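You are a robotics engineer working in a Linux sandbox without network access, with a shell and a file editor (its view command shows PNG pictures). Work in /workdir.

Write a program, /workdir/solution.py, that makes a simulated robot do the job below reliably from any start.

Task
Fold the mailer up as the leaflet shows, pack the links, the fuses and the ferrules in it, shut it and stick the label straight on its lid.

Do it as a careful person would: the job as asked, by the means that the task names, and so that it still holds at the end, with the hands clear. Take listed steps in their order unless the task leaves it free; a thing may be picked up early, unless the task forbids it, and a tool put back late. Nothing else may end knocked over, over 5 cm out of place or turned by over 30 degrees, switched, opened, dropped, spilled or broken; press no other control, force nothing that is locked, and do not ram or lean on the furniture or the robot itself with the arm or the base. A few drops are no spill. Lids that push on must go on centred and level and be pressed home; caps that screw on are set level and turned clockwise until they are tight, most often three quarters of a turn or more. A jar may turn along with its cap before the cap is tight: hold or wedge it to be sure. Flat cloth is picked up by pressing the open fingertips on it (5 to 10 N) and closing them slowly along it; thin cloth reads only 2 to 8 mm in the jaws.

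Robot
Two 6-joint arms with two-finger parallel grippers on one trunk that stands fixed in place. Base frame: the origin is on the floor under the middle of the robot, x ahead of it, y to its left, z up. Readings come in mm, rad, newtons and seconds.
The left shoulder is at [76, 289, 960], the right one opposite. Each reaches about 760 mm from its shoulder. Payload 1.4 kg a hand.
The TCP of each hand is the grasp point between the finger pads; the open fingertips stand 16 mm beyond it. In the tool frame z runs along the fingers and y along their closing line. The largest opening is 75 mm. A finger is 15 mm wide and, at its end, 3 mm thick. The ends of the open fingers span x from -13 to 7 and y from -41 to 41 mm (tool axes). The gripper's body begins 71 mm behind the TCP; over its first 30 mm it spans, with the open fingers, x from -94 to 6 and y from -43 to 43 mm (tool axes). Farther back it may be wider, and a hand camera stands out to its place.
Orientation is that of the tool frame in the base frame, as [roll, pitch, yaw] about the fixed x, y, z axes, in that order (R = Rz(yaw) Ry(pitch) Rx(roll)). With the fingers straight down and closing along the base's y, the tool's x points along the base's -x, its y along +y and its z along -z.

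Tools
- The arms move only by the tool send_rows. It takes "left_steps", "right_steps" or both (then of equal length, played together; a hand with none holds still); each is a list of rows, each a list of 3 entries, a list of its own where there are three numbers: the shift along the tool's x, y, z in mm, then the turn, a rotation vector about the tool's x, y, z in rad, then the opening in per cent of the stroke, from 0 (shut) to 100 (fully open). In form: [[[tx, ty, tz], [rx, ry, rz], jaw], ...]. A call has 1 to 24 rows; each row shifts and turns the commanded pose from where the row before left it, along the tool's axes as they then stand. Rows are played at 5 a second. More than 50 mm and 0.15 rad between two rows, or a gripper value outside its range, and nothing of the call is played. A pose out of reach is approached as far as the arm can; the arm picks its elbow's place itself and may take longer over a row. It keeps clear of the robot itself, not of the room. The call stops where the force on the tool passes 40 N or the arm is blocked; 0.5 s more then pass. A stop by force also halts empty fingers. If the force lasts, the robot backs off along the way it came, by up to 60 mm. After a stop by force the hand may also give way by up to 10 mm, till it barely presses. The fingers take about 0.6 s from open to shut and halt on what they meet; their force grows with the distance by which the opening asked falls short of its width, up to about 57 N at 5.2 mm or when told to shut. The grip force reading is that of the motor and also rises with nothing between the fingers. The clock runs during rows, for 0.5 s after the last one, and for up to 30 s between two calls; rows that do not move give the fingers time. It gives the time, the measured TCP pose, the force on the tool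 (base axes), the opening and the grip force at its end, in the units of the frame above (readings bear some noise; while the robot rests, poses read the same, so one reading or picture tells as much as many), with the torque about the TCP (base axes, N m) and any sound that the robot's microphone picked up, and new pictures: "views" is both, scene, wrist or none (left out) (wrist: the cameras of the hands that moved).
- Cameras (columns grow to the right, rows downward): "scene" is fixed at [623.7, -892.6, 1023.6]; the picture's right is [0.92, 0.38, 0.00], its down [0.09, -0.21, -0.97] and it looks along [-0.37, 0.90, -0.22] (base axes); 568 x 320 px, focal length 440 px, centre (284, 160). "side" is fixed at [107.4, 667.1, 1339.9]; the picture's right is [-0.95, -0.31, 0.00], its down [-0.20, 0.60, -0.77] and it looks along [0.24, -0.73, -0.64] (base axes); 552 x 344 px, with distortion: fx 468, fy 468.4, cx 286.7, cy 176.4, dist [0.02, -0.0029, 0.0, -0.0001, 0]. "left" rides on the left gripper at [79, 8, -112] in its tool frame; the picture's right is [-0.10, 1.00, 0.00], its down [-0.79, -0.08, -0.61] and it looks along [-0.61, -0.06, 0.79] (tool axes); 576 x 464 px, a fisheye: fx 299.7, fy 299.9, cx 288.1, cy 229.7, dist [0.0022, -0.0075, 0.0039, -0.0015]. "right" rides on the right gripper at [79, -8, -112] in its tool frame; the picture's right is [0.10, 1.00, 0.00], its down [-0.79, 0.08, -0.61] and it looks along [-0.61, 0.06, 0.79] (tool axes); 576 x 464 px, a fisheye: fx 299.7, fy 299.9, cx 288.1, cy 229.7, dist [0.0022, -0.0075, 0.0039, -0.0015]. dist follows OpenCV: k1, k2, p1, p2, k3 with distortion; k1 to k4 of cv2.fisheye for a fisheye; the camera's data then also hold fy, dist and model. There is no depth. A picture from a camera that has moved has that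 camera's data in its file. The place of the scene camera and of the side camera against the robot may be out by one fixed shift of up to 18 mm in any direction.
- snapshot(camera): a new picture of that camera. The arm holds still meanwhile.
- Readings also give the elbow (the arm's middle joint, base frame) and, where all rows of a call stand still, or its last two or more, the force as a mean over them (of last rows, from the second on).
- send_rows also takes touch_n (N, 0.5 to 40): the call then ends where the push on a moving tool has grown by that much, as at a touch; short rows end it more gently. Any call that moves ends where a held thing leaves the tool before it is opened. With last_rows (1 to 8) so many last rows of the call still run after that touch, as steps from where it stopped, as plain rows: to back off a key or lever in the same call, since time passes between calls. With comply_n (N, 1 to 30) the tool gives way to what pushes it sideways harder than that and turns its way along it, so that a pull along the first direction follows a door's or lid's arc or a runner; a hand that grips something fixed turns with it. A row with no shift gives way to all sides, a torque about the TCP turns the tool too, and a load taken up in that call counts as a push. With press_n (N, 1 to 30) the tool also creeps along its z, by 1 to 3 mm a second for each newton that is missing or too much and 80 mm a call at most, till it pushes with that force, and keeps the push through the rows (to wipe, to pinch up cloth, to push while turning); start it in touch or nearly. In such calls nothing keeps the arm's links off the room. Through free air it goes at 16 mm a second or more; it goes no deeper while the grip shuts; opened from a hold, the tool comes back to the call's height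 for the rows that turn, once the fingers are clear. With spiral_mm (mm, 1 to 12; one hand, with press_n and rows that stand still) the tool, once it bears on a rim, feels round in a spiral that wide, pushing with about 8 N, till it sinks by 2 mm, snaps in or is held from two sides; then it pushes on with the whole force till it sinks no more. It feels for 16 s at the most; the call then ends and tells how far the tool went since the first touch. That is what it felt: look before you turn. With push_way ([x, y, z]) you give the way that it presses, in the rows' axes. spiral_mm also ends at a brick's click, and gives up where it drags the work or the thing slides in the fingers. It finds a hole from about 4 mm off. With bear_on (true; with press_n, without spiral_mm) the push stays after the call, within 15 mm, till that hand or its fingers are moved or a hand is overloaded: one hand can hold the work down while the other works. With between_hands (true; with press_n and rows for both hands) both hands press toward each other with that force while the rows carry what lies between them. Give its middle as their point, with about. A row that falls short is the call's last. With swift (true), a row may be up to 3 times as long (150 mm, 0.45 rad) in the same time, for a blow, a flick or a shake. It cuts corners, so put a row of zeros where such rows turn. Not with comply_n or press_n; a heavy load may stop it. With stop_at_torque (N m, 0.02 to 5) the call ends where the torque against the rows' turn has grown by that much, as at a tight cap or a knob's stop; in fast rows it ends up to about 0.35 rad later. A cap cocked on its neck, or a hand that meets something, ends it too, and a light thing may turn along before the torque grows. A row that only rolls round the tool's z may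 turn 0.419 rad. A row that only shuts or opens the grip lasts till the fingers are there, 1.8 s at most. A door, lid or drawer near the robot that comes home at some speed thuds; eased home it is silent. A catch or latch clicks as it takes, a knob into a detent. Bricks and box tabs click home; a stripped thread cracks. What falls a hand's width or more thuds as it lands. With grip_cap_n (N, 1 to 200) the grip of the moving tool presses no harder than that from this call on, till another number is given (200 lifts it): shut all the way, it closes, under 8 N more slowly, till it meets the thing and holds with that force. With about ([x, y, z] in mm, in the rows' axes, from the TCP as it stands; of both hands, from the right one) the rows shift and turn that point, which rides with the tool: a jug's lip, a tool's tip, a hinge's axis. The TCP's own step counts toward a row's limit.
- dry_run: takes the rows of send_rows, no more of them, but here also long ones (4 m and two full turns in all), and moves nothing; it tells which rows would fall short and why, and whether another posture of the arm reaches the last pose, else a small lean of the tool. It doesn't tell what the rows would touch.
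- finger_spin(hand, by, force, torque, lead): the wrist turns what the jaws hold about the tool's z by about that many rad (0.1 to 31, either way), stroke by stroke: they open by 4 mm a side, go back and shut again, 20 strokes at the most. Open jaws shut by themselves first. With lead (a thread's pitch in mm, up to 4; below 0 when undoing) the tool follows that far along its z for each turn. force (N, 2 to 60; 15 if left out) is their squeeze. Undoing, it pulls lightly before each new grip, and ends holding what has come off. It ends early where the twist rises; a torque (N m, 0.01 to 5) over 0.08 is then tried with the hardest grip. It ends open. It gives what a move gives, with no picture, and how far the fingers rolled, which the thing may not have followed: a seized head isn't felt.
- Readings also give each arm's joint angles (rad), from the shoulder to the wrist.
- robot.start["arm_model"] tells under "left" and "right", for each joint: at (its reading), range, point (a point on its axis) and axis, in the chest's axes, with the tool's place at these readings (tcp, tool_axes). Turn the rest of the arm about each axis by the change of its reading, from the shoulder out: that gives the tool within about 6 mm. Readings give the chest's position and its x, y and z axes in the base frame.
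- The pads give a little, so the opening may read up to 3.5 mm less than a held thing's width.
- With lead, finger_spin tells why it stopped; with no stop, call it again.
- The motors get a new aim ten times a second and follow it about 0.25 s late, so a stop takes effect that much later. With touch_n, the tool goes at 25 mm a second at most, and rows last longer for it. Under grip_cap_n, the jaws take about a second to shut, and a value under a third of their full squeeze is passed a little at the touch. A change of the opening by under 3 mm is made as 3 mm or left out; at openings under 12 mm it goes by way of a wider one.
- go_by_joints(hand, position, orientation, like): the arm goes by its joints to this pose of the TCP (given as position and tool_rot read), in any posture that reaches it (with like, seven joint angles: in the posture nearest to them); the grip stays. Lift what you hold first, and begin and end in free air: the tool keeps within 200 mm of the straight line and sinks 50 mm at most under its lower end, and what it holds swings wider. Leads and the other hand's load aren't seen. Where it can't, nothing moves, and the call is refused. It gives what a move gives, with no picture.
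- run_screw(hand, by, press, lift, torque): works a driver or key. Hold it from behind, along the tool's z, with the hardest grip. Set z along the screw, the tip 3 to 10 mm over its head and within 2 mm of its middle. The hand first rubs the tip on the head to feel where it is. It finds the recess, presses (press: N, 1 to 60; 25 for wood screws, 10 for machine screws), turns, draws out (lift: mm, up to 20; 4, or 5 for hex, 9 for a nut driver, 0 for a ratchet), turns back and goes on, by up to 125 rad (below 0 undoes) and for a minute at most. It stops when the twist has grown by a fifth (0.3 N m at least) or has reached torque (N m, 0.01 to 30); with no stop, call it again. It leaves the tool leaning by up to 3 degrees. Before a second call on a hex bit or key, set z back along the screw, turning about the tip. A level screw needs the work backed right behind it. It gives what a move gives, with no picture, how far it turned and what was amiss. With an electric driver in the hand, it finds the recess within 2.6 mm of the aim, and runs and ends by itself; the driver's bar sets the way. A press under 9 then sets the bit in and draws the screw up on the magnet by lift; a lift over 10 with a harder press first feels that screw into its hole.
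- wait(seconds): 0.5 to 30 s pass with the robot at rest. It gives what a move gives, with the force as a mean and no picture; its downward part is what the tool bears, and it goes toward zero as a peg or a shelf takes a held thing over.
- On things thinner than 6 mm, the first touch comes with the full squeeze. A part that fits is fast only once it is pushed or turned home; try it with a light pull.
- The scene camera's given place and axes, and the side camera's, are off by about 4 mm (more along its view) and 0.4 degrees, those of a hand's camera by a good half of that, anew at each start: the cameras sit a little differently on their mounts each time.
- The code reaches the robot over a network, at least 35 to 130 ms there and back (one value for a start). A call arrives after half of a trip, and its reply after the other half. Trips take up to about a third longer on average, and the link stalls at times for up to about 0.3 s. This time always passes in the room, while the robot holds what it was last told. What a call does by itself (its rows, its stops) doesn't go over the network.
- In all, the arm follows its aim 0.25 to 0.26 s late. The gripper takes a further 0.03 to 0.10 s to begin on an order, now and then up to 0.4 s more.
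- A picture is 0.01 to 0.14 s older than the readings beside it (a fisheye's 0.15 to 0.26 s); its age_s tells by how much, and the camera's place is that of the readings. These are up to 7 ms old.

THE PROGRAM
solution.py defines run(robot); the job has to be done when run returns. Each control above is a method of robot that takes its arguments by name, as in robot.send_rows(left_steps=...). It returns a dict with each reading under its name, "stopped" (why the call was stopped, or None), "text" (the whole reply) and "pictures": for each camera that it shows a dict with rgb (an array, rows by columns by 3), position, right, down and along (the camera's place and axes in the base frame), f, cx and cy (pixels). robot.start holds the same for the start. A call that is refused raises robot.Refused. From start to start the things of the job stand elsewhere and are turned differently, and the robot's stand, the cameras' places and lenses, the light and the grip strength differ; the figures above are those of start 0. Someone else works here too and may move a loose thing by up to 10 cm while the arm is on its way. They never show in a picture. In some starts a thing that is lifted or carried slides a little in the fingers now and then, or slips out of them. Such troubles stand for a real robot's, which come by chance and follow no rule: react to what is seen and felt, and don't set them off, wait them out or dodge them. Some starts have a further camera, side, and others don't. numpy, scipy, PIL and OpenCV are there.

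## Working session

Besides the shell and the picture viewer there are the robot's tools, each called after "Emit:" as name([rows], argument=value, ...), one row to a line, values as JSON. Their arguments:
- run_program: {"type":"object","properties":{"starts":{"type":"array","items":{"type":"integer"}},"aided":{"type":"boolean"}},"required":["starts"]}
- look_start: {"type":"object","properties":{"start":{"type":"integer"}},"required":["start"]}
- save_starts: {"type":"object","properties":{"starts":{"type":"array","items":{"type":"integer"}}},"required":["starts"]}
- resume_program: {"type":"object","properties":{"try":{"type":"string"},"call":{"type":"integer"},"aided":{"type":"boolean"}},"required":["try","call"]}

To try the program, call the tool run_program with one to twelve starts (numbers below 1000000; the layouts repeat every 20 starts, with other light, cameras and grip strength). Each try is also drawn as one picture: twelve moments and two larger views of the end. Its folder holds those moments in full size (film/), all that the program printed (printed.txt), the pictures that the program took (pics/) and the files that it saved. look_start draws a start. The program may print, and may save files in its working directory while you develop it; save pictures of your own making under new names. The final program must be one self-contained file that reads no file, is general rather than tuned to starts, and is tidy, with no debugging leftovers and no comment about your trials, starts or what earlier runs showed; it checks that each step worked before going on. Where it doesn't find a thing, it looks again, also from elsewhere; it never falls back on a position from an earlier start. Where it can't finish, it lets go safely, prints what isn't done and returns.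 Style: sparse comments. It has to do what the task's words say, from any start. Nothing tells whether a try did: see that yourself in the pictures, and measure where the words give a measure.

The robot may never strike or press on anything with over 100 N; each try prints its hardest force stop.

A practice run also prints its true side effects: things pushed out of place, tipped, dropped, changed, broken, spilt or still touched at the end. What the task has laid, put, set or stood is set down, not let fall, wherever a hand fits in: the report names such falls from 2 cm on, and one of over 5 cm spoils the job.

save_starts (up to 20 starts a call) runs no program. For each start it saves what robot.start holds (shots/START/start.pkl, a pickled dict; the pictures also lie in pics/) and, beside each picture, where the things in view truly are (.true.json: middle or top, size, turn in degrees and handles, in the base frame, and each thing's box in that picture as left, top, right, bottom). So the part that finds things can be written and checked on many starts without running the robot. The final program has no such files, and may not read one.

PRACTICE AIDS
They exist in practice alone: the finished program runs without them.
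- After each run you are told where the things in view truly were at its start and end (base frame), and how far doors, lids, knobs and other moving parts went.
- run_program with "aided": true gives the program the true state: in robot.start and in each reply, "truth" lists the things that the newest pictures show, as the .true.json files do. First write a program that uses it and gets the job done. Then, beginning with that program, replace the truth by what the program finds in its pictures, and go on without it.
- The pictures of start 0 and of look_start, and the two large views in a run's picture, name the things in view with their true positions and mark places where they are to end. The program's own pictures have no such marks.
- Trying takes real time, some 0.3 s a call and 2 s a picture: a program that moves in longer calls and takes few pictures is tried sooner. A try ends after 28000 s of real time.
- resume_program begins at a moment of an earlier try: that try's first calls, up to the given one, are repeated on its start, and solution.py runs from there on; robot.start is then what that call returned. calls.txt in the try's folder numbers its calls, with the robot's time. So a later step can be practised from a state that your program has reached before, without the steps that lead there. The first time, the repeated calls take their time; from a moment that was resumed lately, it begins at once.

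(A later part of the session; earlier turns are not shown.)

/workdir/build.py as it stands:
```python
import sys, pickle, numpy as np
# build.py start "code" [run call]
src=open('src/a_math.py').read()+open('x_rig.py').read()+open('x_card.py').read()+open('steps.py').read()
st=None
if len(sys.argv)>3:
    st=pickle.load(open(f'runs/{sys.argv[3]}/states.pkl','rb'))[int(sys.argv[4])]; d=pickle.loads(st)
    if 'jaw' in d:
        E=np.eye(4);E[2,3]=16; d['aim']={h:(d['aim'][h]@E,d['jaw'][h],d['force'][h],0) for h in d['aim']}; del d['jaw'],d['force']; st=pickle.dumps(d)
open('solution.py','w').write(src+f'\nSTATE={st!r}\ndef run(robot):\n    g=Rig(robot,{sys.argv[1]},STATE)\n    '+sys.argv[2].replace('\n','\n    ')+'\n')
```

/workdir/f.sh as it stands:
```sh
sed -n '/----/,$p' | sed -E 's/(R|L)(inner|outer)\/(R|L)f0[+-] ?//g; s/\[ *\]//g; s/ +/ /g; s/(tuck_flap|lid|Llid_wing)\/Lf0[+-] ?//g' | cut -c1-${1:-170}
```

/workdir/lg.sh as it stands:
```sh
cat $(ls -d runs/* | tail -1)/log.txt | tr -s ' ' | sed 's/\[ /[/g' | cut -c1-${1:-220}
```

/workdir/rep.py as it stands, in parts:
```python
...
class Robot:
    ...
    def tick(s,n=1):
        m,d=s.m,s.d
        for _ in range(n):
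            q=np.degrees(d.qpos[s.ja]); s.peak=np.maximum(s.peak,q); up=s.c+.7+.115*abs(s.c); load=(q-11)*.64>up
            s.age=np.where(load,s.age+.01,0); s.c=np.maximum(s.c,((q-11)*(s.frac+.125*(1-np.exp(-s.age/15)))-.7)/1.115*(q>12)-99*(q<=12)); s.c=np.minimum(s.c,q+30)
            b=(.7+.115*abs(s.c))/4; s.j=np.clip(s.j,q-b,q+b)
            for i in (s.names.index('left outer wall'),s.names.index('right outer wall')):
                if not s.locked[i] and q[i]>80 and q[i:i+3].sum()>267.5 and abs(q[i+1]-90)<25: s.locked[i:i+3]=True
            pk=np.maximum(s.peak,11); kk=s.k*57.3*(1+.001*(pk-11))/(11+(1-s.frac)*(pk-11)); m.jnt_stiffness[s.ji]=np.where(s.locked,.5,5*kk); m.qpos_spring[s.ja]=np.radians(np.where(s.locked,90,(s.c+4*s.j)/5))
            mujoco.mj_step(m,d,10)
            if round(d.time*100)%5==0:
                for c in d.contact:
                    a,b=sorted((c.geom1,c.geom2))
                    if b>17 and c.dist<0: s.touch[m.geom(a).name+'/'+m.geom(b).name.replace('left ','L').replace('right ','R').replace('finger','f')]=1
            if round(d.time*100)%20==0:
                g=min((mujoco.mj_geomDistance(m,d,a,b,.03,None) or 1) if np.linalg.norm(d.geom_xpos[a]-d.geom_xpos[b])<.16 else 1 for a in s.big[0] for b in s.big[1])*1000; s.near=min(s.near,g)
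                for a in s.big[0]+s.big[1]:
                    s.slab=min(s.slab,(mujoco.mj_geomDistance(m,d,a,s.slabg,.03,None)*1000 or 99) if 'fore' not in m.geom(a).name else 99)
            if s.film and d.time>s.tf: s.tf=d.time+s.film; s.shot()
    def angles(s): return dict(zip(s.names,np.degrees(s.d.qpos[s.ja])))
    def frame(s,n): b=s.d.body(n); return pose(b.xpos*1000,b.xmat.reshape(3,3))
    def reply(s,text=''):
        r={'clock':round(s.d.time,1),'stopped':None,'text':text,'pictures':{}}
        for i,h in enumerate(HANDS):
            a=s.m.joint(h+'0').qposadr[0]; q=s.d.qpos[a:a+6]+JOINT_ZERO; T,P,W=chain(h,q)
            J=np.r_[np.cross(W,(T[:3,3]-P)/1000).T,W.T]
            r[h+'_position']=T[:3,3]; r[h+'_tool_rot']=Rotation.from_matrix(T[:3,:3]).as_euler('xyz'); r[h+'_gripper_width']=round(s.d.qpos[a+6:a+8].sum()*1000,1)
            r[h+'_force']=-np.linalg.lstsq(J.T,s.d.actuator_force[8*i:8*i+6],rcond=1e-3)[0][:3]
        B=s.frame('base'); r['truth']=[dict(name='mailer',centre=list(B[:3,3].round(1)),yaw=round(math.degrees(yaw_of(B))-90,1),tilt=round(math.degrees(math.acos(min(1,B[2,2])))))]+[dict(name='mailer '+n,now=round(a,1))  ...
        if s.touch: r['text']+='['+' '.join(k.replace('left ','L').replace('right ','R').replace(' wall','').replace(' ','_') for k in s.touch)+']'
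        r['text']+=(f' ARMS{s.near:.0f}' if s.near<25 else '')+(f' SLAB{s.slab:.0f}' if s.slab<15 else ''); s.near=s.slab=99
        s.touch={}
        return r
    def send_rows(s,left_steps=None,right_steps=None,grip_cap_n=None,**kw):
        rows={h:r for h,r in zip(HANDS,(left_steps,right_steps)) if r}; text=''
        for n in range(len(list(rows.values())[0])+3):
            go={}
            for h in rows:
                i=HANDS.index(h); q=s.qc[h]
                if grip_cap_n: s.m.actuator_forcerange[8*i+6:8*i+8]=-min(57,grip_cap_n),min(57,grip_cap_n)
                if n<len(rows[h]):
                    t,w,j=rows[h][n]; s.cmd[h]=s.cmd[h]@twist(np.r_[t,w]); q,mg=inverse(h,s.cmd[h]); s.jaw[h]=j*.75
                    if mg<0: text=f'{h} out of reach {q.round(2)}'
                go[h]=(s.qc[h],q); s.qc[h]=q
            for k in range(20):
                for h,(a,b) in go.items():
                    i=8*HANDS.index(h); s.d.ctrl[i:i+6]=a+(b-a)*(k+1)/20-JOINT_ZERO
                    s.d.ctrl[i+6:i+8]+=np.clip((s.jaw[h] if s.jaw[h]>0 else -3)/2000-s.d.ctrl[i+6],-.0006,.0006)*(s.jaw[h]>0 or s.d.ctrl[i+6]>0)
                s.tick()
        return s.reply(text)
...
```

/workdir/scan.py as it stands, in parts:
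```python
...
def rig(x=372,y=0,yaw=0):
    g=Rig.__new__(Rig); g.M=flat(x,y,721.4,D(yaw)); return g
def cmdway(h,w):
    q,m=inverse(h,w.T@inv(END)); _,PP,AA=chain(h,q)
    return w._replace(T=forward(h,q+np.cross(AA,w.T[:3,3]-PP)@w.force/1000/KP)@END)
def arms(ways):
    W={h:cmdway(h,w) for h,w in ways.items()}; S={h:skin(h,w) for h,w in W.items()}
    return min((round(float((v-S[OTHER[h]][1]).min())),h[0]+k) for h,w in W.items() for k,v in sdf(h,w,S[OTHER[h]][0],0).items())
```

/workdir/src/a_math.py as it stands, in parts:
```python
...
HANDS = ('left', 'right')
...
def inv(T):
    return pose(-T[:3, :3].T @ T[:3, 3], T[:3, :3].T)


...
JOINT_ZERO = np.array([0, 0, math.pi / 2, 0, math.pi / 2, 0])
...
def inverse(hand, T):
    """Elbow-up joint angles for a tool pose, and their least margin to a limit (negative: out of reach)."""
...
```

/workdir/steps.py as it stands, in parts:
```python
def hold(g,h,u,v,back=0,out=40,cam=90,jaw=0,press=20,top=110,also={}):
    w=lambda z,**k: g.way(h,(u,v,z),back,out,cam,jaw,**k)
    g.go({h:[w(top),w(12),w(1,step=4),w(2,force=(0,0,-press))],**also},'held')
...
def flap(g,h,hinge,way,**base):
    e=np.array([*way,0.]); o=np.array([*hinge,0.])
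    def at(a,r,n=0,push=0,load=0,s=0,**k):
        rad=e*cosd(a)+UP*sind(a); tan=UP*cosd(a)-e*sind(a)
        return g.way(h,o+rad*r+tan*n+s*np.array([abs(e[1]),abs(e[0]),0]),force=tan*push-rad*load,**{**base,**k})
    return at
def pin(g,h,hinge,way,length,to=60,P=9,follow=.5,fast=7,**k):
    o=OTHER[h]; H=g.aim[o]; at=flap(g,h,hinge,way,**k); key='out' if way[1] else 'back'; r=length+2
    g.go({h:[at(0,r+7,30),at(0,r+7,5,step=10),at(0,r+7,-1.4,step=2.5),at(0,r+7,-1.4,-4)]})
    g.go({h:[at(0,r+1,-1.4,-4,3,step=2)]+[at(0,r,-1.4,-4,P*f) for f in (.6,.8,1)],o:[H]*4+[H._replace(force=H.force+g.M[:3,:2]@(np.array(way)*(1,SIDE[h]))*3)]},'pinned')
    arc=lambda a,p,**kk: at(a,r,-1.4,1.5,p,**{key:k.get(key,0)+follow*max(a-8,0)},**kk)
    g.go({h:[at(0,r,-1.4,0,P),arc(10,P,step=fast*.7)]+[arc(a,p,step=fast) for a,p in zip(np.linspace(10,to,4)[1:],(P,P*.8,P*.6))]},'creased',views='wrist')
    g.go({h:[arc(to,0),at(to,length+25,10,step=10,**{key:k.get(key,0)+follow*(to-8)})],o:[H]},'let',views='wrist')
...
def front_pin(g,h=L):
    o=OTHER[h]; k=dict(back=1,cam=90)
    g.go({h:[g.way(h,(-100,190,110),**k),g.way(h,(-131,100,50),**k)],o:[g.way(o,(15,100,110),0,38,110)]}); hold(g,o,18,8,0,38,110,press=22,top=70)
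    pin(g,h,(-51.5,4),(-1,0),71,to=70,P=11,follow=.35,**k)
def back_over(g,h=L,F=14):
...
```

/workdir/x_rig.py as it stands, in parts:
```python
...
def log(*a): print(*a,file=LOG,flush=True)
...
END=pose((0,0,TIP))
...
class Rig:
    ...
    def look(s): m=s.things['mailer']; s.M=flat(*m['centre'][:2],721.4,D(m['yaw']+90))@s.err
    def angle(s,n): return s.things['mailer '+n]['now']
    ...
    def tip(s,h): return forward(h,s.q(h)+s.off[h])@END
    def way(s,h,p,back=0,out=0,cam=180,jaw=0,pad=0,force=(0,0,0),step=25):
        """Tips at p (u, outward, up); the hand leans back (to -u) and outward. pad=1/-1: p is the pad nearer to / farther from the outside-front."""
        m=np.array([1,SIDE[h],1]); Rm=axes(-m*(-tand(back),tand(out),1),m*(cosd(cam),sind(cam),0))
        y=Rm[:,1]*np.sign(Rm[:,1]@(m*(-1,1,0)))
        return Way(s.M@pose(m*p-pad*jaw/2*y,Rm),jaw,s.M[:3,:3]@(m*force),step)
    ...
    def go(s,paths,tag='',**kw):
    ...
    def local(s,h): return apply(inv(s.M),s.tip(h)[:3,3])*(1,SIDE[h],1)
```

```bash
cd /workdir && python3 - <<'E'
s=open('rep.py').read()
a=s.index("            if round(d.time*100)%20==0:\n"); b=s.index("            if s.film and")
s=s[:a]+s[b:]
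s=s.replace("    def angles(s):","""    def check(s):
        m=s.m; d=Robot.d2=getattr(Robot,'d2',None) or mujoco.MjData(m); d.qpos[:]=s.d.qpos
        for h in HANDS: a=m.joint(h+'0').qposadr[0]; d.qpos[a:a+6]=s.qc[h]-JOINT_ZERO
        mujoco.mj_kinematics(m,d)
        s.near=min(s.near,1000*min((mujoco.mj_geomDistance(m,d,a,b,.04,None) or 1) if np.linalg.norm(d.geom_xpos[a]-d.geom_xpos[b])<.18 else 1 for a in s.big[0] for b in s.big[1]))
        for a in s.big[0]+s.big[1]: s.slab=min(s.slab,(mujoco.mj_geomDistance(m,d,a,s.slabg,.03,None)*1000 or 99) if 'fore' not in m.geom(a).name else 99)
    def angles(s):""")
s=s.replace("            for k in range(20):\n","            s.check()\n            for k in range(20):\n").replace("if s.near<25","if s.near<35")
open('rep.py','w').write(s)
s=open('steps.py').read()
s=s.replace("o:[g.way(o,(15,100,110),0,38,110)]}); hold(g,o,18,8,0,38,110,press=22,top=70)\n    pin(g,h,(-51.5,4)","o:[g.way(o,(10,100,110),-5,22,90)]}); hold(g,o,26,13,-12,22,90,press=20,top=70)\n    pin(g,h,(-51.5,-10)")
open('steps.py','w').write(s)
E
python3 d.py "
r,g=begin('b28'); r.views=((150,25),); g.quiet=1
lid_up(g); release(g,R,40); g.look(); drag(g,372,10,0); g.look(); log('----'); front_pin(g); g.look(); keep('fp',r,g);  front_over(g)
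" | bash f.sh | grep -v drag
python3 build.py 16 "front_pin(g); g.look(); g.snap(L); need(g,'front wall',15)
front_over(g); g.look(); back_over(g); g.look()" 044_start16 27
```

```text
----
28 held r e[-2 2 1] F[ 1 1 21] [0 0] 0 back=40 Lback_ear=21 
29 l e[-1 0 0] F[0 0 7] [0 0] 0 back=40 Lback_ear=21 [ table/Lf0-]
30 pinned l e[1 0 0] F[-14 5 6] r e[-2 2 1] F[ 4 1 21] [0 0] 0 back=40 Lback_ear=21 [table/Lf0- front/Lf0+] ARMS24
31 creased l e[-15 0 -10] F[-4 -6 2] [0 0] 0 back=40 front=56 Lback_ear=21 [ front/Lf0+ table/Lf0-] ARMS23
32 let l e[3 1 2] F[ 0 0 -2] r e[-2 1 1] F[ 1 1 21] [1 0] 0 back=40 front=25 Lback_ear=21 [ front/Lf0+]
33 r e[0 3 3] F[-1 0 -1] [0 0] 0 back=40 front=25 Lback_ear=21 
34 held r e[ 1 -6 3] F[-1 -3 34] [1 0] 0 back=40 front=25 Lback_ear=21 ARMS31
35 l e[0 0 0] F[1 0 3] [ 1 -1] 0 back=40 front=25 Lback_ear=21 
36 up l e[-1 -3 3] F[-7 4 3] [12 -2] -2 back=40 front=80 Lback_ear=21 [front/Lf0+]
37 140 l e[ 2 -14 7] F[-7 2 5] [7 1] -4 back=40 front=133 Lback_ear=21 [front/Lf0+ front/Lf0-]
38 over l e[ -7 -15 11] F[-11 4 20] [0 0] -4 back=40 front=141 Lback_ear=21 Lfront_ear=-7 Rfront_ear=-7 [front/Lf0+ ]
41 off l e[ 1 -1 3] F[ 1 0 -2] [1 1] -4 back=40 front=79 Lback_ear=21 [front/Lf0+ ]
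```

Emit:
resume_program(try="044_start16", call=27, aided=true)

```text
start 16: the program crashed; ended at 107 s after 6 calls; force stops 0; side effects: mb box is still touched; picture: runs/045_start16/film.png
truly, at the start (base frame, mm): mailer middle [324.0, 10.0, 721.0], turned -87.0 degrees; links middle [565.0, -179.0, 737.0], turned -4.0 degrees; mailer inside top [328.0, 10.0, 723.0], turned -87.0 degrees; fuses middle [560.0, -257.0, 737.0], turned -4.0 degrees; ferrules middle [554.0, -334.0, 737.0], turned -4.0 degrees; label middle [441.0, 424.0, 795.0], turned -91.0 degrees; mailer left outer wall middle [318.0, 129.0, 721.0], turned to -0.0 degrees (shut 90.0, open 0.0); mailer left wall top middle [316.0, 168.0, 721.0], turned to -0.0 degrees (shut 90.0, open 0.0); mailer left back ear middle [404.0, 117.0, 721.0], turned to 0.0 degrees (shut 90.0, open 0.0); mailer left front ear middle [233.0, 109.0, 721.0], turned to -0.0 degrees (shut 90.0, open 0.0); mailer left inner wall middle [314.0, 206.0, 721.0], turned to -0.0 degrees (shut 90.0, open 0.0); mailer back wall middle [411.0, 15.0, 721.0], turned to -0.0 degrees (shut 90.0, open 0.0); mailer front wall middle [237.0, 6.0, 721.0], turned to 0.0 degrees (shut 90.0, open 0.0); mailer left lid wing middle [491.0, 117.0, 721.0], turned to 0.0 degrees (shut 90.0, open 0.0); mailer lid middle [496.0, 19.0, 721.0], turned to -0.0 degrees (shut 90.0, open 0.0); mailer right outer wall middle [330.0, -109.0, 721.0], turned to -0.0 degrees (shut 90.0, open 0.0)
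truly, at the end (base frame, mm): mailer middle [368.0, 10.0, 721.0], turned -90.0 degrees; links middle [565.0, -179.0, 737.0], turned -4.0 degrees; mailer inside top [372.0, 10.0, 723.0], turned -90.0 degrees; fuses middle [560.0, -257.0, 737.0], turned -4.0 degrees; ferrules middle [554.0, -334.0, 737.0], turned -4.0 degrees; label middle [441.0, 424.0, 795.0], turned -91.0 degrees; mailer back wall middle [446.0, 10.0, 745.0], turned to 42.0 degrees (shut 90.0, open 0.0); mailer front wall middle [281.0, 10.0, 722.0], turned to 1.1 degrees (shut 90.0, open 0.0); mailer right back ear middle [444.0, -93.0, 744.0], turned to 0.0 degrees (shut 90.0, open 0.0); mailer right outer wall middle [367.0, -109.0, 722.0], turned to 0.1 degrees (shut 90.0, open 0.0); mailer left back ear middle [438.0, 110.0, 752.0], turned to 27.8 degrees (shut 90.0, open 0.0); mailer lid middle [509.0, 9.0, 803.0], turned to 0.3 degrees (shut 90.0, open 0.0); mailer right front ear middle [282.0, -93.0, 722.0], turned to 0.0 degrees (shut 90.0, open 0.0); mailer right wall top middle [367.0, -148.0, 722.0], turned to -0.1 degrees (shut 90.0, open 0.0); mailer left front ear middle [282.0, 113.0, 722.0], turned to 0.0 degrees (shut 90.0, open 0.0); mailer left outer wall middle [368.0, 129.0, 722.0], turned to 0.0 degrees (shut 90.0, open 0.0)
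truly, parts that move: mailer left outer wall turns from 90 (shut) to 0 (open) degrees: -0 at the start, -0 to -0 on the way, 0 at the end; mailer left wall top turns from 90 (shut) to 0 (open) degrees: -0 at the start, -0 to -0 on the way, -0 at the end; mailer left back ear turns from 90 (shut) to 0 (open) degrees: 0 at the start, 0 to 27.9 on the way, 27.8 at the end; mailer left front ear turns from 90 (shut) to 0 (open) degrees: -0 at the start, -0 to -0 on the way, 0 at the end; mailer left inner wall turns from 90 (shut) to 0 (open) degrees: -0 at the start, -0 to -0 on the way, 0 at the end; mailer back wall turns from 90 (shut) to 0 (open) degrees: -0 at the start, -0 to 89.1 on the way, 42 at the end; mailer front wall turns from 90 (shut) to 0 (open) degrees: 0 at the start, 0 to 1.1 on the way, 1.1 at the end; mailer left lid wing turns from 90 (shut) to 0 (open) degrees: 0 at the start, 0 to 0 on the way, 0 at the end
short
```

```bash
cd /workdir && ./lg.sh 250
```

```text
28 l e[1 -1 -2] F[-2 2 0] r e[0 -1 0] F[1 0 -1] [-1 0] 0 
29 held r e[-2 -2 2] F[-1 0 22] [-1 0] 0 back=42 Lback_ear=28 
30 l e[-2 2 -1] F[0 0 6] [-1 0] 0 back=42 Lback_ear=28 
31 pinned l e[1 4 0] F[-12 -1 4] r e[-5 -3 1] F[2 0 22] [-1 0] 0 back=42 Lback_ear=28 
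32 creased l e[7 4 -11] F[1 -2 0] [0 0] 0 back=42 Lback_ear=28 
33 let l e[5 1 -11] F[1 0 -2] r e[-2 -2 2] F[-1 -1 22] [0 0] 0 back=42 Lback_ear=28 left hand out of reach, approached as far as the arm can: row 5 (row 5: the arm would meet the other arm; short by 3.0 mm and 0.0 rad)
```

```bash
cd /workdir && ls runs | sed -n '24,34p' | tr '\n' ' '; for r in 028 029; do for d in runs/${r}_*; do echo $d; ls $d | tr '\n' ' '; cat $d/log.txt | tr -s ' ' | sed 's/\[ /[/g' | cut -c1-150 | head -32; done; done
```

```text
023_start16 024_start16 025_start5 026_start16 027_start16 028_start5 029_start5 030_start16 031_start16 032_start16 033_start16 runs/028_start5
calls.txt film film.png log.txt pics printed.txt solution.py states.pkl 8 l e[-1 1 0] F[0 2 0] r e[-2 -1 -2] F[0 1 0] [0 0] 8 
9 r e[1 -1 1] F[-2 -2 0] [0 0] 8 
10 r e[-3 -3 -2] F[-1 1 15] [0 0] 8 
14 1 {'back': 0, 'cam': 90, 'jaw': 0, 'pad': 1} z0 -0.6 [-126.1 1.5 -0.5] [-5. 2. 1.] -> [13.7 1.1 16. ] angle 0.1
14 4 {'back': 0, 'cam': 90, 'jaw': 0, 'pad': 1} z0 -0.4 [-126. 2.7 0.5] [-5. 1. 2.] -> [14.4 -1.1 16.6] angle 0.3
24 2 {'back': 0, 'cam': 90, 'jaw': 0, 'pad': 1} z0 -0.5 [-125.1 3.3 0.6] [-7. 2. 3.] -> [1.9 0.1 14.1] angle 9.7
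18 2 {'back': -7, 'cam': 90, 'jaw': 0, 'pad': 1} z0 -0.8 [-126.7 1.7 -0.3] [-6. 0. -0.] -> [19.3 -0.7 18.2] angle -0.0
24 2 {'back': 6, 'cam': 90, 'jaw': 0, 'pad': 1} z0 0.0 [-126. 2.2 0.4] [-7. 2. 4.] -> [23.9 -1.5 19.7] angle 0.3
14 2 {'back': 6, 'cam': 90, 'jaw': 0, 'pad': 1} z0 0.1 [-126.5 1.8 0.7] [-5. 2. 3.] -> [14.9 -3. 15.7] angle 0.8
14 2 {'back': 12, 'cam': 90, 'jaw': 50, 'pad': 1} z0 0.5 [-99.6 0. 4.4] [-5. 2. 3.] -> [11.6 -1.6 16.9] angle 0.8
24 2 {'back': 12, 'cam': 90, 'jaw': 50, 'pad': 1} z0 0.8 [-98.3 3. 3.7] [-6. 0. 1.] -> [19.9 -1.9 23.5] angle 0.0
14 2 {'back': 17, 'cam': 90, 'jaw': 50, 'pad': 1} z0 1.3 [-98.7 -0.4 9.8] [-6. 3. 3.] -> [12.2 -1.6 15.3] angle -0.0
8 2 {'back': 12, 'cam': 90, 'jaw': 50, 'pad': 1} z0 0.6 [-100.1 -0.7 5.1] [-4. 2. 2.] -> [6.3 -1.9 15. ] angle 0.9
8 2 {'back': 0, 'cam': 90, 'jaw': 0, 'pad': 1} z0 -0.4 [-126.7 -1.1 0.8] [-4. 0. 2.] -> [8.3 -1. 13.9] angle 0.7
14 1 {'back': 0, 'cam': 90, 'jaw': 0, 'pad': 1} z0 -0.3 [-126.2 -1.1 1. ] [-5. 2. 0.] -> [14.8 -1.1 17.6] angle 0.3
14 4 {'back': 0, 'cam': 90, 'jaw': 0, 'pad': 1} z0 -0.4 [-125.9 4.4 1.8] [-5. 2. 1.] -> [13.6 -6.4 15.8] angle -0.0
24 2 {'back': 0, 'cam': 90, 'jaw': 0, 'pad': 1} z0 -0.3 [-125.5 2.4 1.1] [-7. 1. 2.] -> [22.6 -4. 22.5] angle 0.0
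18 2 {'back': -7, 'cam': 90, 'jaw': 0, 'pad': 1} z0 -0.9 [-109. 0.8 2.2] [-2. 1. 1.] -> [4. -1.4 16.8] angle -0.0
24 2 {'back': 6, 'cam': 90, 'jaw': 0, 'pad': 1} z0 0.4 [-103.2 -1.2 3.1] [-1. 2. 1.] -> [3.7 -1.2 20. ] angle -0.0
14 2 {'back': 6, 'cam': 90, 'jaw': 0, 'pad': 1} z0 0.3 [-113.9 -1.1 3.3] [-2. 2. 1.] -> [3.8 -0.4 15.3] angle -0.0
14 2 {'back': 12, 'cam': 90, 'jaw': 50, 'pad': 1} z0 0.8 [-87.1 -0.9 8.8] [-2. 3. 2.] -> [1.4 -0.6 16.6] angle -0.0
24 2 {'back': 12, 'cam': 90, 'jaw': 50, 'pad': 1} z0 0.9 [-77.3 -0.2 8.4] [-2. 2. 2.] -> [1.9 -1.4 20.3] angle -0.0
14 2 {'back': 17, 'cam': 90, 'jaw': 50, 'pad': 1} z0 1.5 [-85.8 -0.4 12. ] [-2. 2. 0.] -> [1.2 -1.2 15.8] angle -0.0
8 2 {'back': 12, 'cam': 90, 'jaw': 50, 'pad': 1} z0 0.8 [-99.8 -0.4 5.8] [-3. 2. 0.] -> [7.1 -2.9 16.3] angle 1.3
8 2 {'back': 0, 'cam': 90, 'jaw': 0, 'pad': 1} z0 -0.2 [-126.6 -0. 1.5] [-3. 3. 1.] -> [8.9 -4.1 15.3] angle 0.9
runs/029_start5
calls.txt film film.png log.txt pics printed.txt solution.py states.pkl 14 -8 0 0 z0 -0.6 [-126.4 3.7 -0.5] [-5. 1. 5.] | 1.1 1.8 1.1 | 0.8 3.6 2.6 | 1.1 6.2 5.1 | 1.8 10.5 9.1 | 16.4 19.7 0.0
24 -8 0 0 z0 -0.9 [-125.5 5.9 -0.9] [-6. 1. 5.] | 0.5 2.1 1.0 | 0.9 3.7 2.2 | 1.2 7.0 5.2 | 1.6 11.1 9.2 | 2.1 14.2 12.0
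14 -8 8 0 z0 0.1 [-127.5 3.3 -0.4] [-6. 1. 7.] | 1.4 1.4 0.4 | 1.6 3.3 2.1 | 2.0 6.7 4.6 | 15.3 13.9 1.1
24 -8 8 0 z0 0.2 [-126.2 5.1 -0.2] [-7. 1. 6.] | 1.0 1.4 0.0 | 0.9 3.3 2.1 | 1.0 6.1 4.6 | 1.8 8.9 7.4 | 22.0 19.3 0.4
14 -8 -6 0 z0 -1.0 [-127. 5.9 -1.1] [-6. 1. 4.] | 0.9 3.6 2.1 | 1.2 6.4 4.8 | 14.1 12.1 1.2
14 -8 12 50 z0 5.4 [-105.2 6.5 3.8] [-6. 2. 6.] | 6.4 1.8 0.4
24 -8 12 50 z0 5.7 [-98.5 5.5 2.8] [-6. 1. 6.] | 0.5 1.2 0.0 | 0.8 3.5 2.1 | 0.7 5.8 4.1 | 1.0 9.4 7.7 | 16.7 18.2 0.1
8 -8 0 0 z0 -0.9 [-130.2 3.6 -0.8] [-4. 2. 4.] | 3.9 2.0 0.6 | 4.3 4.7 2.7 | 9.4 11.1 1.2
36 -8 3 0 z0 -0.5 [-125.1 6.3 -1. ] [-10. 0. 7.] | 0.6 2.3 1.1 | 1.9 3.3 2.0 | 2.7 6.7 4.8 | 2.8 10.1 8.3 | 3.3 13.5 11.7
20 -14 0 0 z0 -1.2 [-130.3 5. -1.3] [-6. 0. 8.] | 5.1 2.0 0.5
20 -14 12 50 z0 5.3 [-103.1 6.2 2.3] [-6. 2. 11.] | 5.3 2.3 0.1
```

```bash
cd /workdir && cat > e1.py <<'E'
def trial(g,h,hinge,way,length,name,P=11,down=4,st=5,P0=None,top=9,hold=0,**k):
    at=flap(g,h,hinge,way,**k); r=length+2; g.quiet=1
    g.go({h:[at(0,r+8,14,step=12),at(0,r+7,4,step=6),at(0,r+7,-1.4,step=2.5),at(0,r+7,-1.4,-down),at(0,r+1,-1.4,-down,3,step=2)]+[at(0,r,-1.4,-down,(P0 or P)*f) for f in (.6,.8,1)]})
    p=g.local(h); F=np.round(g.r[h+'_force']); z=g.tip(h)[:3,2]
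    g.go({h:[at(0,r,-1.4,0,P0 or P),at(top,r,-1.4,1.5,P,step=st)]+[at(top,r,-1.4,1.5,P)]*hold},views='wrist')
    log(dict(P=P,down=down,st=st,P0=P0,**k),p,F,(z[:2]*57).round(),'->',g.local(h),round(g.angle(name)))
    g.go({h:[at(top/2,r,-1.4,0,2),at(top/2,r+10,3,step=8)]})
def series(g):
    B=dict(back=1,cam=90)
    for k in ({},{},dict(down=8),dict(down=2),dict(back=-4),dict(back=5),dict(P=7),dict(P=15),dict(P0=5),dict(out=6),dict(out=-6),dict(st=1.5),dict(st=14),dict(cam=120),dict(cam=70),dict(back=-9),{}):
        trial(g,L,(-51.5,-10),(-1,0),71,'front wall',**{**B,**k})
E
cp steps.py steps_keep.py; cat e1.py >> steps.py; python3 d.py "
r,g=begin('b28'); r.views=((150,25),); g.quiet=1
lid_up(g); release(g,R,40); g.look(); drag(g,372,10,0); g.look(); log('----'); h,o=L,R; k=dict(back=1,cam=90)
g.go({h:[g.way(h,(-100,190,110),**k),g.way(h,(-131,100,50),**k)],o:[g.way(o,(10,100,110),-5,22,90)]}); hold(g,o,26,13,-12,22,90,press=20,top=70); trial(g,L,(-51.5,-10),(-1,0),71,'front wall',**k); trial(g,L,(-51.5,-10),(-1,0),71,'front wall',**k)
" | bash f.sh 200| tail -5; python3 build.py 16 "series(g)" 045_start16 29; cp steps_keep.py steps.py
```

```text
33 l e[1 0 0] F[-14 5 6] [1 0] 0 back=40 Lback_ear=21 [ table/Lf0- front/Lf0+]
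34 l e[ 2 0 -1] F[-12 0 -3] [1 0] 0 back=40 front=9 Lback_ear=21 [table/Lf0- front/Lf0+]
{'P': 11, 'down': 4, 'st': 5, 'P0': None, 'back': 1, 'cam': 90} [-123.2 -9.6 -1.4] [-14. 5. 6.] [1. 0.] -> [-121.8 -9.6 9. ] 9
35 l e[2 1 1] F[ 3 -4 -2] [1 0] 0 back=40 Lback_ear=21 [ front/Lf0+]
```

Emit:
resume_program(try="045_start16", call=29, aided=true)

```text
start 16: the program crashed; ended at 133 s after 15 calls; force stops 0; side effects: mb box is still touched; mb box front is still touched; picture: runs/046_start16/film.png
truly, at the start (base frame, mm): mailer middle [324.0, 10.0, 721.0], turned -87.0 degrees; links middle [565.0, -179.0, 737.0], turned -4.0 degrees; mailer inside top [328.0, 10.0, 723.0], turned -87.0 degrees; fuses middle [560.0, -257.0, 737.0], turned -4.0 degrees; ferrules middle [554.0, -334.0, 737.0], turned -4.0 degrees; label middle [441.0, 424.0, 795.0], turned -91.0 degrees; mailer left outer wall middle [318.0, 129.0, 721.0], turned to -0.0 degrees (shut 90.0, open 0.0); mailer left wall top middle [316.0, 168.0, 721.0], turned to -0.0 degrees (shut 90.0, open 0.0); mailer left back ear middle [404.0, 117.0, 721.0], turned to 0.0 degrees (shut 90.0, open 0.0); mailer left front ear middle [233.0, 109.0, 721.0], turned to -0.0 degrees (shut 90.0, open 0.0); mailer left inner wall middle [314.0, 206.0, 721.0], turned to -0.0 degrees (shut 90.0, open 0.0); mailer back wall middle [411.0, 15.0, 721.0], turned to -0.0 degrees (shut 90.0, open 0.0); mailer front wall middle [237.0, 6.0, 721.0], turned to 0.0 degrees (shut 90.0, open 0.0); mailer left lid wing middle [491.0, 117.0, 721.0], turned to 0.0 degrees (shut 90.0, open 0.0); mailer lid middle [496.0, 19.0, 721.0], turned to -0.0 degrees (shut 90.0, open 0.0); mailer right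 outer wall middle [330.0, -109.0, 721.0], turned to -0.0 degrees (shut 90.0, open 0.0)
truly, at the end (base frame, mm): mailer middle [378.0, 10.0, 721.0], turned -91.0 degrees; links middle [565.0, -179.0, 737.0], turned -4.0 degrees; mailer inside top [382.0, 10.0, 723.0], turned -91.0 degrees; fuses middle [560.0, -257.0, 737.0], turned -4.0 degrees; ferrules middle [554.0, -334.0, 737.0], turned -4.0 degrees; label middle [441.0, 424.0, 795.0], turned -91.0 degrees; mailer front wall middle [292.0, 11.0, 722.0], turned to 1.6 degrees (shut 90.0, open 0.0); mailer back wall middle [457.0, 9.0, 745.0], turned to 41.8 degrees (shut 90.0, open 0.0); mailer right back ear middle [454.0, -94.0, 744.0], turned to 0.0 degrees (shut 90.0, open 0.0); mailer right outer wall middle [377.0, -109.0, 722.0], turned to 0.0 degrees (shut 90.0, open 0.0); mailer right front ear middle [292.0, -92.0, 722.0], turned to 0.0 degrees (shut 90.0, open 0.0); mailer left front ear middle [294.0, 113.0, 722.0], turned to 0.0 degrees (shut 90.0, open 0.0); mailer left back ear middle [449.0, 109.0, 752.0], turned to 27.7 degrees (shut 90.0, open 0.0); mailer lid middle [520.0, 8.0, 802.0], turned to 0.3 degrees (shut 90.0, open 0.0); mailer right wall top middle [377.0, -148.0, 722.0], turned to -0.1 degrees (shut 90.0, open 0.0); mailer left outer wall middle [379.0, 129.0, 722.0], turned to 0.0 degrees (shut 90.0, open 0.0)
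truly, parts that move: mailer left outer wall turns from 90 (shut) to 0 (open) degrees: -0 at the start, -0 to -0 on the way, 0 at the end; mailer left wall top turns from 90 (shut) to 0 (open) degrees: -0 at the start, -0 to -0 on the way, -0 at the end; mailer left back ear turns from 90 (shut) to 0 (open) degrees: 0 at the start, 0 to 27.8 on the way, 27.7 at the end; mailer left front ear turns from 90 (shut) to 0 (open) degrees: -0 at the start, -0 to -0 on the way, 0 at the end; mailer left inner wall turns from 90 (shut) to 0 (open) degrees: -0 at the start, -0 to -0 on the way, 0 at the end; mailer back wall turns from 90 (shut) to 0 (open) degrees: -0 at the start, -0 to 42 on the way, 41.8 at the end; mailer front wall turns from 90 (shut) to 0 (open) degrees: 0 at the start, 0 to 8.7 on the way, 1.6 at the end; mailer left lid wing turns from 90 (shut) to 0 (open) degrees: 0 at the start, 0 to 0 on the way, 0 at the end
short
```

```bash
cd /workdir && ./lg.sh 250 | sed "s/'//g; s/P0: None, //; s/st: 5, //; s/down: 4, //; s/cam: 90//; s/P: 11, //"
```

```text
{back: 1, } [-123. -5.1 -1.7] [-15. 3. 6.] [1. 1.] -> [-81.4 -10.8 12.2] 0
{back: 1, } [-119.8 -6.4 -1.3] [-9. -0. 2.] [2. 1.] -> [-113.1 -6.1 8.4] 7
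{down: 8, back: 1, } [-114.3 -6.3 -1.6] [-10. 1. 5.] [3. 1.] -> [-112.2 -6.5 10.3] 9
{down: 2, back: 1, } [-113.9 -6.8 -1.3] [-11. 3. 1.] [3. 0.] -> [-112.1 -7.1 9.9] 9
44 l e[11 1 -9] F[-11 0 -2] [10 0] -1 back=42 Lback_ear=28 left hand out of reach, approached as far as the arm can: row 5 (row 5: the arm would meet the other arm; short by 3.0 mm and 0.0 rad)
```

```bash
cd /workdir && python3 - <<'E'
s=open('e1.py').read()
s=s[:s.index('def series')]+'''def series(g):
    B=dict(back=1,cam=90); g.look(); g.quiet=1
    g.go({L:[g.way(L,(-131,60,80),**B)],R:[g.way(R,(100,13,100),-5,22,90)]}); hold(g,R,105,13,-12,22,90,press=27,top=70); H=g.aim[R]; g.go({R:[H._replace(force=H.force+(-3,0,0))]})
    for k in ({},{},dict(P=7),dict(P=14),dict(down=8),dict(down=2),dict(back=-4),dict(back=5),dict(P0=5),dict(out=6),dict(out=-6),dict(st=1.5),dict(st=14),dict(cam=120),dict(cam=70),dict(back=-9),dict(P=7),dict(P=14),{}):
        trial(g,L,(-51.5,-10),(-1,0),71,'front wall',**{**B,**k}); g.look()
'''
s=s.replace("""    g.go({h:[at(top/2,r,-1.4,0,2),at(top/2,r+10,3,step=8)]})""","""    g.go({h:[at(top/2,r,-1.4,0,2),at(top/2,r+10,9,step=8),at(0,r-15,9,step=8),at(0,r-15,1.4,-4,step=3),at(0,r-15,8,step=8)]},views='wrist')""").replace("'->',g.local(h)","'->',g.local(h)[[0,2]]").replace("r=length+2; g.quiet=1","r=length+2; g.quiet=1; a0=g.angle(name)").replace("round(g.angle(name)))","a0,round(g.angle(name)))")
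open('e1.py','w').write(s)
E
cat e1.py >> steps.py; python3 build.py 5 "series(g)" 011_start5 7; cp steps_keep.py steps.py; python3 - <<'E'
import pickle,numpy as np
np.set_printoptions(precision=1,suppress=True)
d=pickle.loads(pickle.load(open('/workdir/runs/011_start5/states.pkl','rb'))[7]); print({h:d['cmd'][h][:3,3] for h in d['cmd']},d.keys())
E
```

```text
{'left': array([237.9,  35.7, 754.5]), 'right': array([388.2, -19.3, 749. ])} dict_keys(['cmd', 'jaw', 'ff', 'aim', 'force', 'n', 'things'])
```

Emit:
resume_program(try="011_start5", call=7, aided=true)

```text
start 5: the program crashed; ended at 20 s after 2 calls; force stops 0; side effects: none; picture: runs/047_start5/film.png
truly, at the start (base frame, mm): mailer middle [351.0, 0.0, 721.0], turned -80.0 degrees; links middle [543.0, -144.0, 737.0], turned -4.0 degrees; mailer inside top [355.0, 1.0, 723.0], turned -80.0 degrees; fuses middle [537.0, -222.0, 737.0], turned -4.0 degrees; ferrules middle [531.0, -300.0, 737.0], turned -4.0 degrees; label middle [442.0, 405.0, 795.0], turned -91.0 degrees; mailer left front ear middle [249.0, 86.0, 721.0], turned to -0.0 degrees (shut 90.0, open 0.0); mailer left outer wall middle [330.0, 117.0, 721.0], turned to -0.0 degrees (shut 90.0, open 0.0); mailer front wall middle [266.0, -15.0, 721.0], turned to 0.0 degrees (shut 90.0, open 0.0); mailer left wall top middle [323.0, 156.0, 721.0], turned to -0.0 degrees (shut 90.0, open 0.0); mailer left inner wall middle [317.0, 193.0, 721.0], turned to -0.0 degrees (shut 90.0, open 0.0); mailer left back ear middle [417.0, 117.0, 721.0], turned to 0.0 degrees (shut 90.0, open 0.0); mailer back wall middle [437.0, 16.0, 721.0], turned to -0.0 degrees (shut 90.0, open 0.0); mailer right front ear middle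 [285.0, -116.0, 721.0], turned to -0.0 degrees (shut 90.0, open 0.0); mailer right outer wall middle [372.0, -117.0, 721.0], turned to -0.0 degrees (shut 90.0, open 0.0); mailer left lid wing middle [503.0, 127.0, 721.0], turned to 0.0 degrees (shut 90.0, open 0.0)
truly, at the end (base frame, mm): mailer middle [378.0, 18.0, 722.0], turned -82.0 degrees; links middle [543.0, -144.0, 737.0], turned -4.0 degrees; mailer inside top [382.0, 18.0, 723.0], turned -82.0 degrees; fuses middle [537.0, -222.0, 737.0], turned -4.0 degrees; ferrules middle [531.0, -300.0, 737.0], turned -4.0 degrees; label middle [442.0, 405.0, 795.0], turned -91.0 degrees; mailer back wall middle [465.0, 30.0, 722.0], turned to -0.0 degrees (shut 90.0, open 0.0); mailer right back ear middle [477.0, -72.0, 722.0], turned to 0.0 degrees (shut 90.0, open 0.0); mailer left front ear middle [280.0, 108.0, 722.0], turned to 0.0 degrees (shut 90.0, open 0.0); mailer lid middle [549.0, 41.0, 722.0], turned to 0.0 degrees (shut 90.0, open 0.0); mailer front wall middle [292.0, 6.0, 722.0], turned to 0.0 degrees (shut 90.0, open 0.0); mailer right lid wing middle [562.0, -56.0, 722.0], turned to 0.0 degrees (shut 90.0, open 0.0); mailer right outer wall middle [394.0, -100.0, 722.0], turned to 0.0 degrees (shut 90.0, open 0.0); mailer left back ear middle [449.0, 131.0, 722.0], turned to 0.0 degrees (shut 90.0, open 0.0); mailer left lid wing middle [535.0, 138.0, 722.0], turned to 0.0 degrees (shut 90.0, open 0.0); mailer left outer wall middle [362.0, 136.0, 722.0], turned to -0.0 degrees (shut 90.0, open 0.0)
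truly, parts that move: mailer left front ear turns from 90 (shut) to 0 (open) degrees: -0 at the start, -0 to -0 on the way, 0 at the end; mailer left outer wall turns from 90 (shut) to 0 (open) degrees: -0 at the start, -0 to -0 on the way, -0 at the end; mailer front wall turns from 90 (shut) to 0 (open) degrees: 0 at the start, 0 to 0 on the way, 0 at the end; mailer left wall top turns from 90 (shut) to 0 (open) degrees: -0 at the start, -0 to -0 on the way, 0 at the end; mailer left inner wall turns from 90 (shut) to 0 (open) degrees: -0 at the start, -0 to -0 on the way, -0 at the end; mailer left back ear turns from 90 (shut) to 0 (open) degrees: 0 at the start, 0 to 0 on the way, 0 at the end; mailer back wall turns from 90 (shut) to 0 (open) degrees: -0 at the start, -0 to -0 on the way, -0 at the end; mailer right front ear turns from 90 (shut) to 0 (open) degrees: -0 at the start, -0 to -0 on the way, 0 at the end
short
```

```bash
cd /workdir && ./lg.sh 250 | sed "s/'//g; s/P0: None, //; s/st: 5, //; s/down: 4, //; s/cam: 90//; s/P: 11, //"
```

```text
LIMIT right [0.59, 1.27, 0.37, 1.4, 1.19, -1.08] -0.04
LIMIT right held [0.58, 1.37, 0.24, 1.49, 1.17, -1.09] -0.25
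LIMIT right held [0.57, 1.41, 0.24, 1.52, 1.14, -1.1] -0.48
LIMIT right held [0.57, 1.44, 0.24, 1.48, 1.14, -1.1] -0.43
LIMIT right held [0.57, 1.48, 0.24, 1.44, 1.14, -1.1] -0.4
LIMIT right held [0.57, 1.52, 0.24, 1.41, 1.14, -1.1] -0.37
LIMIT right held [0.57, 1.52, 0.24, 1.4, 1.14, -1.1] -0.37
LIMIT right held [0.57, 1.53, 0.24, 1.4, 1.14, -1.1] -0.37
LIMIT right held [0.57, 1.54, 0.24, 1.39, 1.14, -1.1] -0.37
LIMIT right held [0.57, 1.54, 0.24, 1.39, 1.14, -1.1] -0.37
LIMIT right held [0.57, 1.54, 0.24, 1.39, 1.14, -1.1] -0.37
LIMIT right held [0.57, 1.54, 0.24, 1.39, 1.14, -1.1] -0.37
LIMIT right held [0.57, 1.54, 0.24, 1.39, 1.14, -1.1] -0.37
LIMIT right held [0.57, 1.54, 0.24, 1.39, 1.14, -1.1] -0.37
LIMIT right held [0.57, 1.54, 0.24, 1.39, 1.14, -1.1] -0.37
LIMIT right held [0.57, 1.54, 0.24, 1.39, 1.14, -1.1] -0.37
LIMIT right held [0.57, 1.54, 0.24, 1.39, 1.14, -1.1] -0.37
LIMIT right held [0.57, 1.54, 0.24, 1.39, 1.14, -1.1] -0.37
LIMIT right held [0.57, 1.54, 0.24, 1.39, 1.14, -1.1] -0.37
9 held r e[-21 -8 46] F[-1 -2 1] [0 0] 8 right hand out of reach, approached as far as the arm can: row 4 (row 4: the arm would meet the other arm; short by 18.0 mm and 0.0 rad)
```

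```bash
cd /workdir && sed -i "s/g.go({L:\[g.way(L,(-131,60,80),\*\*B)\],R:\[g.way(R,(100,13,100),-5,22,90)\]}); hold(g,R,105,13,-12,22,90,press=27,top=70)/g.go({L:[g.way(L,(-125,70,80),**B)],R:[g.way(R,(90,30,80),8,35,110)]}); hold(g,R,105,23,8,35,110,press=26,top=50)/; s/(-51.5,-10),(-1,0),71,'front wall',\*\*{/(-51.5,-20),(-1,0),71,'front wall',**{/" e1.py; cat e1.py >> steps.py; python3 d.py "
r,g=begin(x=378,y=18,yaw=8); r.shot=lambda *a:0; series(g)" | grep -E "ARMS|SLAB|LIMIT|reach|^\{" | cut -c1-170 | grep -oE "ARMS-?[0-9]+|SLAB-?[0-9]+|LIMIT.*|[0-9]+$" | tr '\n' ' ' | cut -c1-900;  python3 build.py 5 "series(g)" 011_start5 7; cp steps_keep.py steps.py
```

```text
ARMS27 ARMS10 4 ARMS22 ARMS27 ARMS10 4 ARMS22 ARMS21 3 ARMS29 ARMS18 ARMS2 5 ARMS12 ARMS31 ARMS9 4 ARMS21 ARMS24 ARMS9 4 ARMS21 ARMS11 ARMS-6 4 ARMS5 ARMS22 3 ARMS33 ARMS9 4 ARMS20 ARMS17 ARMS2 4 ARMS12 ARMS24 4 ARMS35 ARMS25 ARMS8 4 ARMS19 ARMS25 ARMS8 4 ARMS19 ARMS-2 SLAB15 ARMS-19 4 ARMS-7 SLAB12 ARMS14 ARMS23 4 ARMS34 SLAB15 ARMS-5 ARMS-21 4 ARMS-10 ARMS26 ARMS18 3 ARMS26 ARMS15 ARMS-2 6 ARMS9 ARMS23 ARMS6 4 ARMS17 
```

```bash
cd /workdir && cat > t.py <<'E'
from scan import *
r=Robot()
def rarms(ways):
    m,d=r.m,r.d
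    for h,w in ways.items(): a=m.joint(h+'0').qposadr[0]; d.qpos[a:a+8]=np.r_[inverse(h,cmdway(h,w).T@inv(END))[0]-JOINT_ZERO,0,0]
    mujoco.mj_kinematics(m,d); return min((round(1000*(mujoco.mj_geomDistance(m,d,a,b,.09,None) or 1)),m.geom(a).name,m.geom(b).name) for a in r.big[0] for b in r.big[1])
P=lambda pv,a,rr=73,F=1: flap(g,L,(-51.5,pv),(-1,0),cam=90)(a,rr,-1.4,(-4 if a==0 else 1.5)*F,(11 if a<40 else 7)*F,back=1+.35*max(a-8,0))
g=rig(368,10,0); H=g.way(R,(26,13,2),-12,22,90,force=(0,0,-20))
for W in (P(-10,0),P(-10,35),P(-10,70),P(-10,70,96,0)): print(arms({L:W,R:H}),rarms({L:W,R:H}))
g=rig(378,18,8); res=[]
for pv in (60,40,20,0,-20):
 for hu in (60,80,100):
  for hb in (-10,0,10):
   for ho in (15,25,35,48):
    for hc in (60,90,120,150):
      H=g.way(R,(hu,-pv+3,2),hb,ho,hc,force=(-3,0,-26)); mg=inverse(R,cmdway(R,H).T@inv(END))[1]
      if mg>.1: res.append((rarms({L:P(pv,0),R:H}),pv,hu,hb,ho,hc,round(mg,2)))
res.sort(reverse=True)
for x in res[:6]: print(x)
E
python3 t.py
```

```text
(44, 'rpalm') (44, 'left palm', 'right palm')
(47, 'lfinger') (52, 'left motor', 'right forearm')
(56, 'lfinger') (60, 'left motor', 'right forearm')
(56, 'lmotor') (56, 'left motor', 'right forearm')
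((44, 'left forearm', 'right forearm'), -20, 60, -10, 25, 90, np.float64(0.57))
((43, 'left motor', 'right forearm'), -20, 100, 0, 25, 90, np.float64(0.64))
((43, 'left motor', 'right forearm'), -20, 80, 0, 25, 120, np.float64(0.68))
((41, 'left motor', 'right forearm'), 60, 100, 0, 48, 150, np.float64(0.42))
((41, 'left motor', 'right forearm'), -20, 100, 0, 48, 150, np.float64(0.64))
((41, 'left motor', 'right forearm'), -20, 80, -10, 25, 90, np.float64(0.37))
```

```bash
cd /workdir && cat coll.py coll2.py | cut -c1-260; python3 -c "
import pickle
for n in ('bound','coll'):
    d=pickle.load(open(f'st/{n}.pkl','rb')); print(n,type(d),len(d), str(d[0] if not isinstance(d,dict) else list(d.items())[0])[:400])"
```

```text
from rep import *
import pickle
r=Robot(); m,d=r.m,r.d
G={h:[i for i in range(m.ngeom) if m.geom(i).name.startswith(h+' ') and m.geom(i).name.split()[1][:4] in('fore','moto','palm','neck','came','stal','fing')] for h in HANDS}
def put(h,T,jaw=0):
    q,mg=inverse(h,T); a=m.joint(h+'0').qposadr[0]; d.qpos[a:a+8]=np.r_[q-JOINT_ZERO,jaw/2000,jaw/2000]; return mg
def dist(TL,TR,j=(0,0)):
    put('left',TL,j[0]); put('right',TR,j[1]); mujoco.mj_kinematics(m,d)
    return min((mujoco.mj_geomDistance(m,d,a,b,.2,None)*1000,m.geom(a).name,m.geom(b).name) for a in G['left'] for b in G['right'] if np.linalg.norm(d.geom_xpos[a]-d.geom_xpos[b])<.4 or a==G['left'][0] )
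def tp(h,p,back,out,cam):
    k=np.array([1,SIDE[h],1]); return pose(p,axes(-k*(-math.tan(D(back)),math.tan(D(out)),1),k*(math.cos(D(cam)),math.sin(D(cam)),0)))@pose((0,0,-16))
if __name__=='__main__':
    rng=np.random.default_rng(0); U=rng.uniform; S=[]
    while len(S)<1100:
        h,o=HANDS[::rng.choice([1,-1])]; p=np.array([U(340,440),U(-70,70),U(722,800)])
        A=tp(o,p,U(-20,35),U(-5,50),U(80,200)); ang=U(-1.8,1.8); w=unit((math.sin(ang),SIDE[h]*math.cos(ang),U(-.1,.4)))
        B=tp(h,p+(U(-50,50),0,U(0,70)),U(-20,40),U(-10,50),U(80,200)); j=[rng.choice([0,0,75]) for _ in HANDS]
        if inverse(o,A)[1]<.05: continue
        f=lambda s:(pose(w*s)@B,A)[::SIDE[h]]
        s=300
        for _ in range(30):
            g=dist(*f(s),j)[0]
            if g<62 or s<-100: break
            s-=g-58
        if g>62 or g<50 or min(inverse(h,pose(w*t)@B)[1] for t in (s,s-92))<.03 or apply(pose(w*s)@B,[(79,0,-112),(-94,0,-80),(-44,0,-200)])[:,0].min()<230: continue
        S.append((h,(pose(w*s)@B).round(5).tolist(),A.round(5).tolist(),(-w*4).tolist(),[int(x) for x in j]))
    while len(S)<1500:
        h=HANDS[rng.integers(2)]; B=tp(h,(0,SIDE[h]*U(-60,300),U(720,860)),U(-15,60),U(-10,55),U(70,200))
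        B=pose((265-apply(B,[(79,0,-112),(-94,0,-80),(-44,0,-200),(0,0,16)])[:,0].min(),0,0))@B
        if min(inverse(h,pose((t,0,0))@B)[1] for t in (0,-90))<.03: continue
        S.append((h,B.round(5).tolist(),None,[-6,0,0],[0,0]))
    pickle.dump(S,open('st/coll.pkl','wb'))
    open('solution.py','w').write(open('src/a_math.py').read()+f'\nS={S!r}\n'+'''
import pickle
def run(robot):
    r=robot.start; C={h:pose(r[h+'_position'],Rotation.from_euler('xyz',r[h+'_tool_rot']).as_matrix()) for h in HANDS}; out=[]
    for h,B,A,w,j in S:
        o=HANDS[h=='left']; B=np.array(B); P={h:[pose(np.array(w)*i)@B for i in range(24)]}
        P[o]=[np.array(A) if A else pose((300,SIDE[o]*450,950),axes(-UP,(-1,0,0)))]*24; kw={}
        for a in P:
            L=[C[a]]+P[a]; E=[inv(x)@y for x,y in zip(L,L[1:])]
            kw[a+'_steps']=[[list(e[:3,3]),list(rotvec(e[:3,:3])),j[HANDS.index(a)]/.75] for e in E]
        try: out.append(robot.dry_run(**kw)['text'])
        except robot.Refused as e: out.append('refused '+str(e))
    pickle.dump(out,open('out.pkl','wb'))
''')
from coll import *
import re,collections
S=pickle.load(open('st/coll.pkl','rb')); O=pickle.load(open('runs/025_start5/out.pkl','rb'))
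print(collections.Counter(re.sub(r'[\d\., ]+',' ',re.sub(r'; no clear.*|; another.*','',t))[:110] for t in O).most_common(8))
B=[]
for (h,T,A,w,j),t in zip(S,O):
    k=re.search(r'\(row (\d+): the arm would meet (the other arm|the robot.s body); short by ([\d.]+)',t)
    if k and int(k[1])>1: B.append((h,pose(np.array(w)*(int(k[1])-1.5))@np.array(T),A,j,k[2],float(k[3])))
pickle.dump(B,open('st/bound.pkl','wb'))
res=collections.defaultdict(list)
for h,T,A,j,why,sh in B:
    if A and 'other' in why:
        g=dist(*(T,np.array(A))[::SIDE[h]],j); res[tuple(sorted(x.split()[1][:4] for x in g[1:]))].append(g[0])
for k,v in sorted(res.items(),key=lambda x:-len(x[1])): print(k,len(v),np.percentile(v,[0,10,50,90,100]).round())
bound <class 'list'> 686 ('right', array([[-4.08100000e-01, -9.06020000e-01, -1.12190000e-01,
         3.46548911e+02],
       [-9.08860000e-01,  4.14800000e-01, -4.38100000e-02,
        -5.67462679e+01],
       [ 8.62300000e-02,  8.40900000e-02, -9.92720000e-01,
         8.08430228e+02],
       [ 0.00000000e+00,  0.00000000e+00,  0.00000000e+00,
         1.00000000e+00]]), [[-0.96508, -0.26138, -0.01758, 346.88946], [-0.
coll <class 'list'> 1500 ('right', [[-0.09208, -0.96093, -0.26103, 450.77116], [-0.76266, -0.10048, 0.63894, -107.76387], [-0.64021, 0.25791, -0.72361, 800.4134], [0.0, 0.0, 0.0, 1.0]], [[-0.8732, 0.37714, 0.30868, 362.03974], [0.07829, 0.73371, -0.67494, -53.46471], [-0.48103, -0.56519, -0.67021, 734.01244], [0.0, 0.0, 0.0, 1.0]], [-2.898936096572073, 2.6715912190085, -0.6773255247723565], [0, 75])
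```

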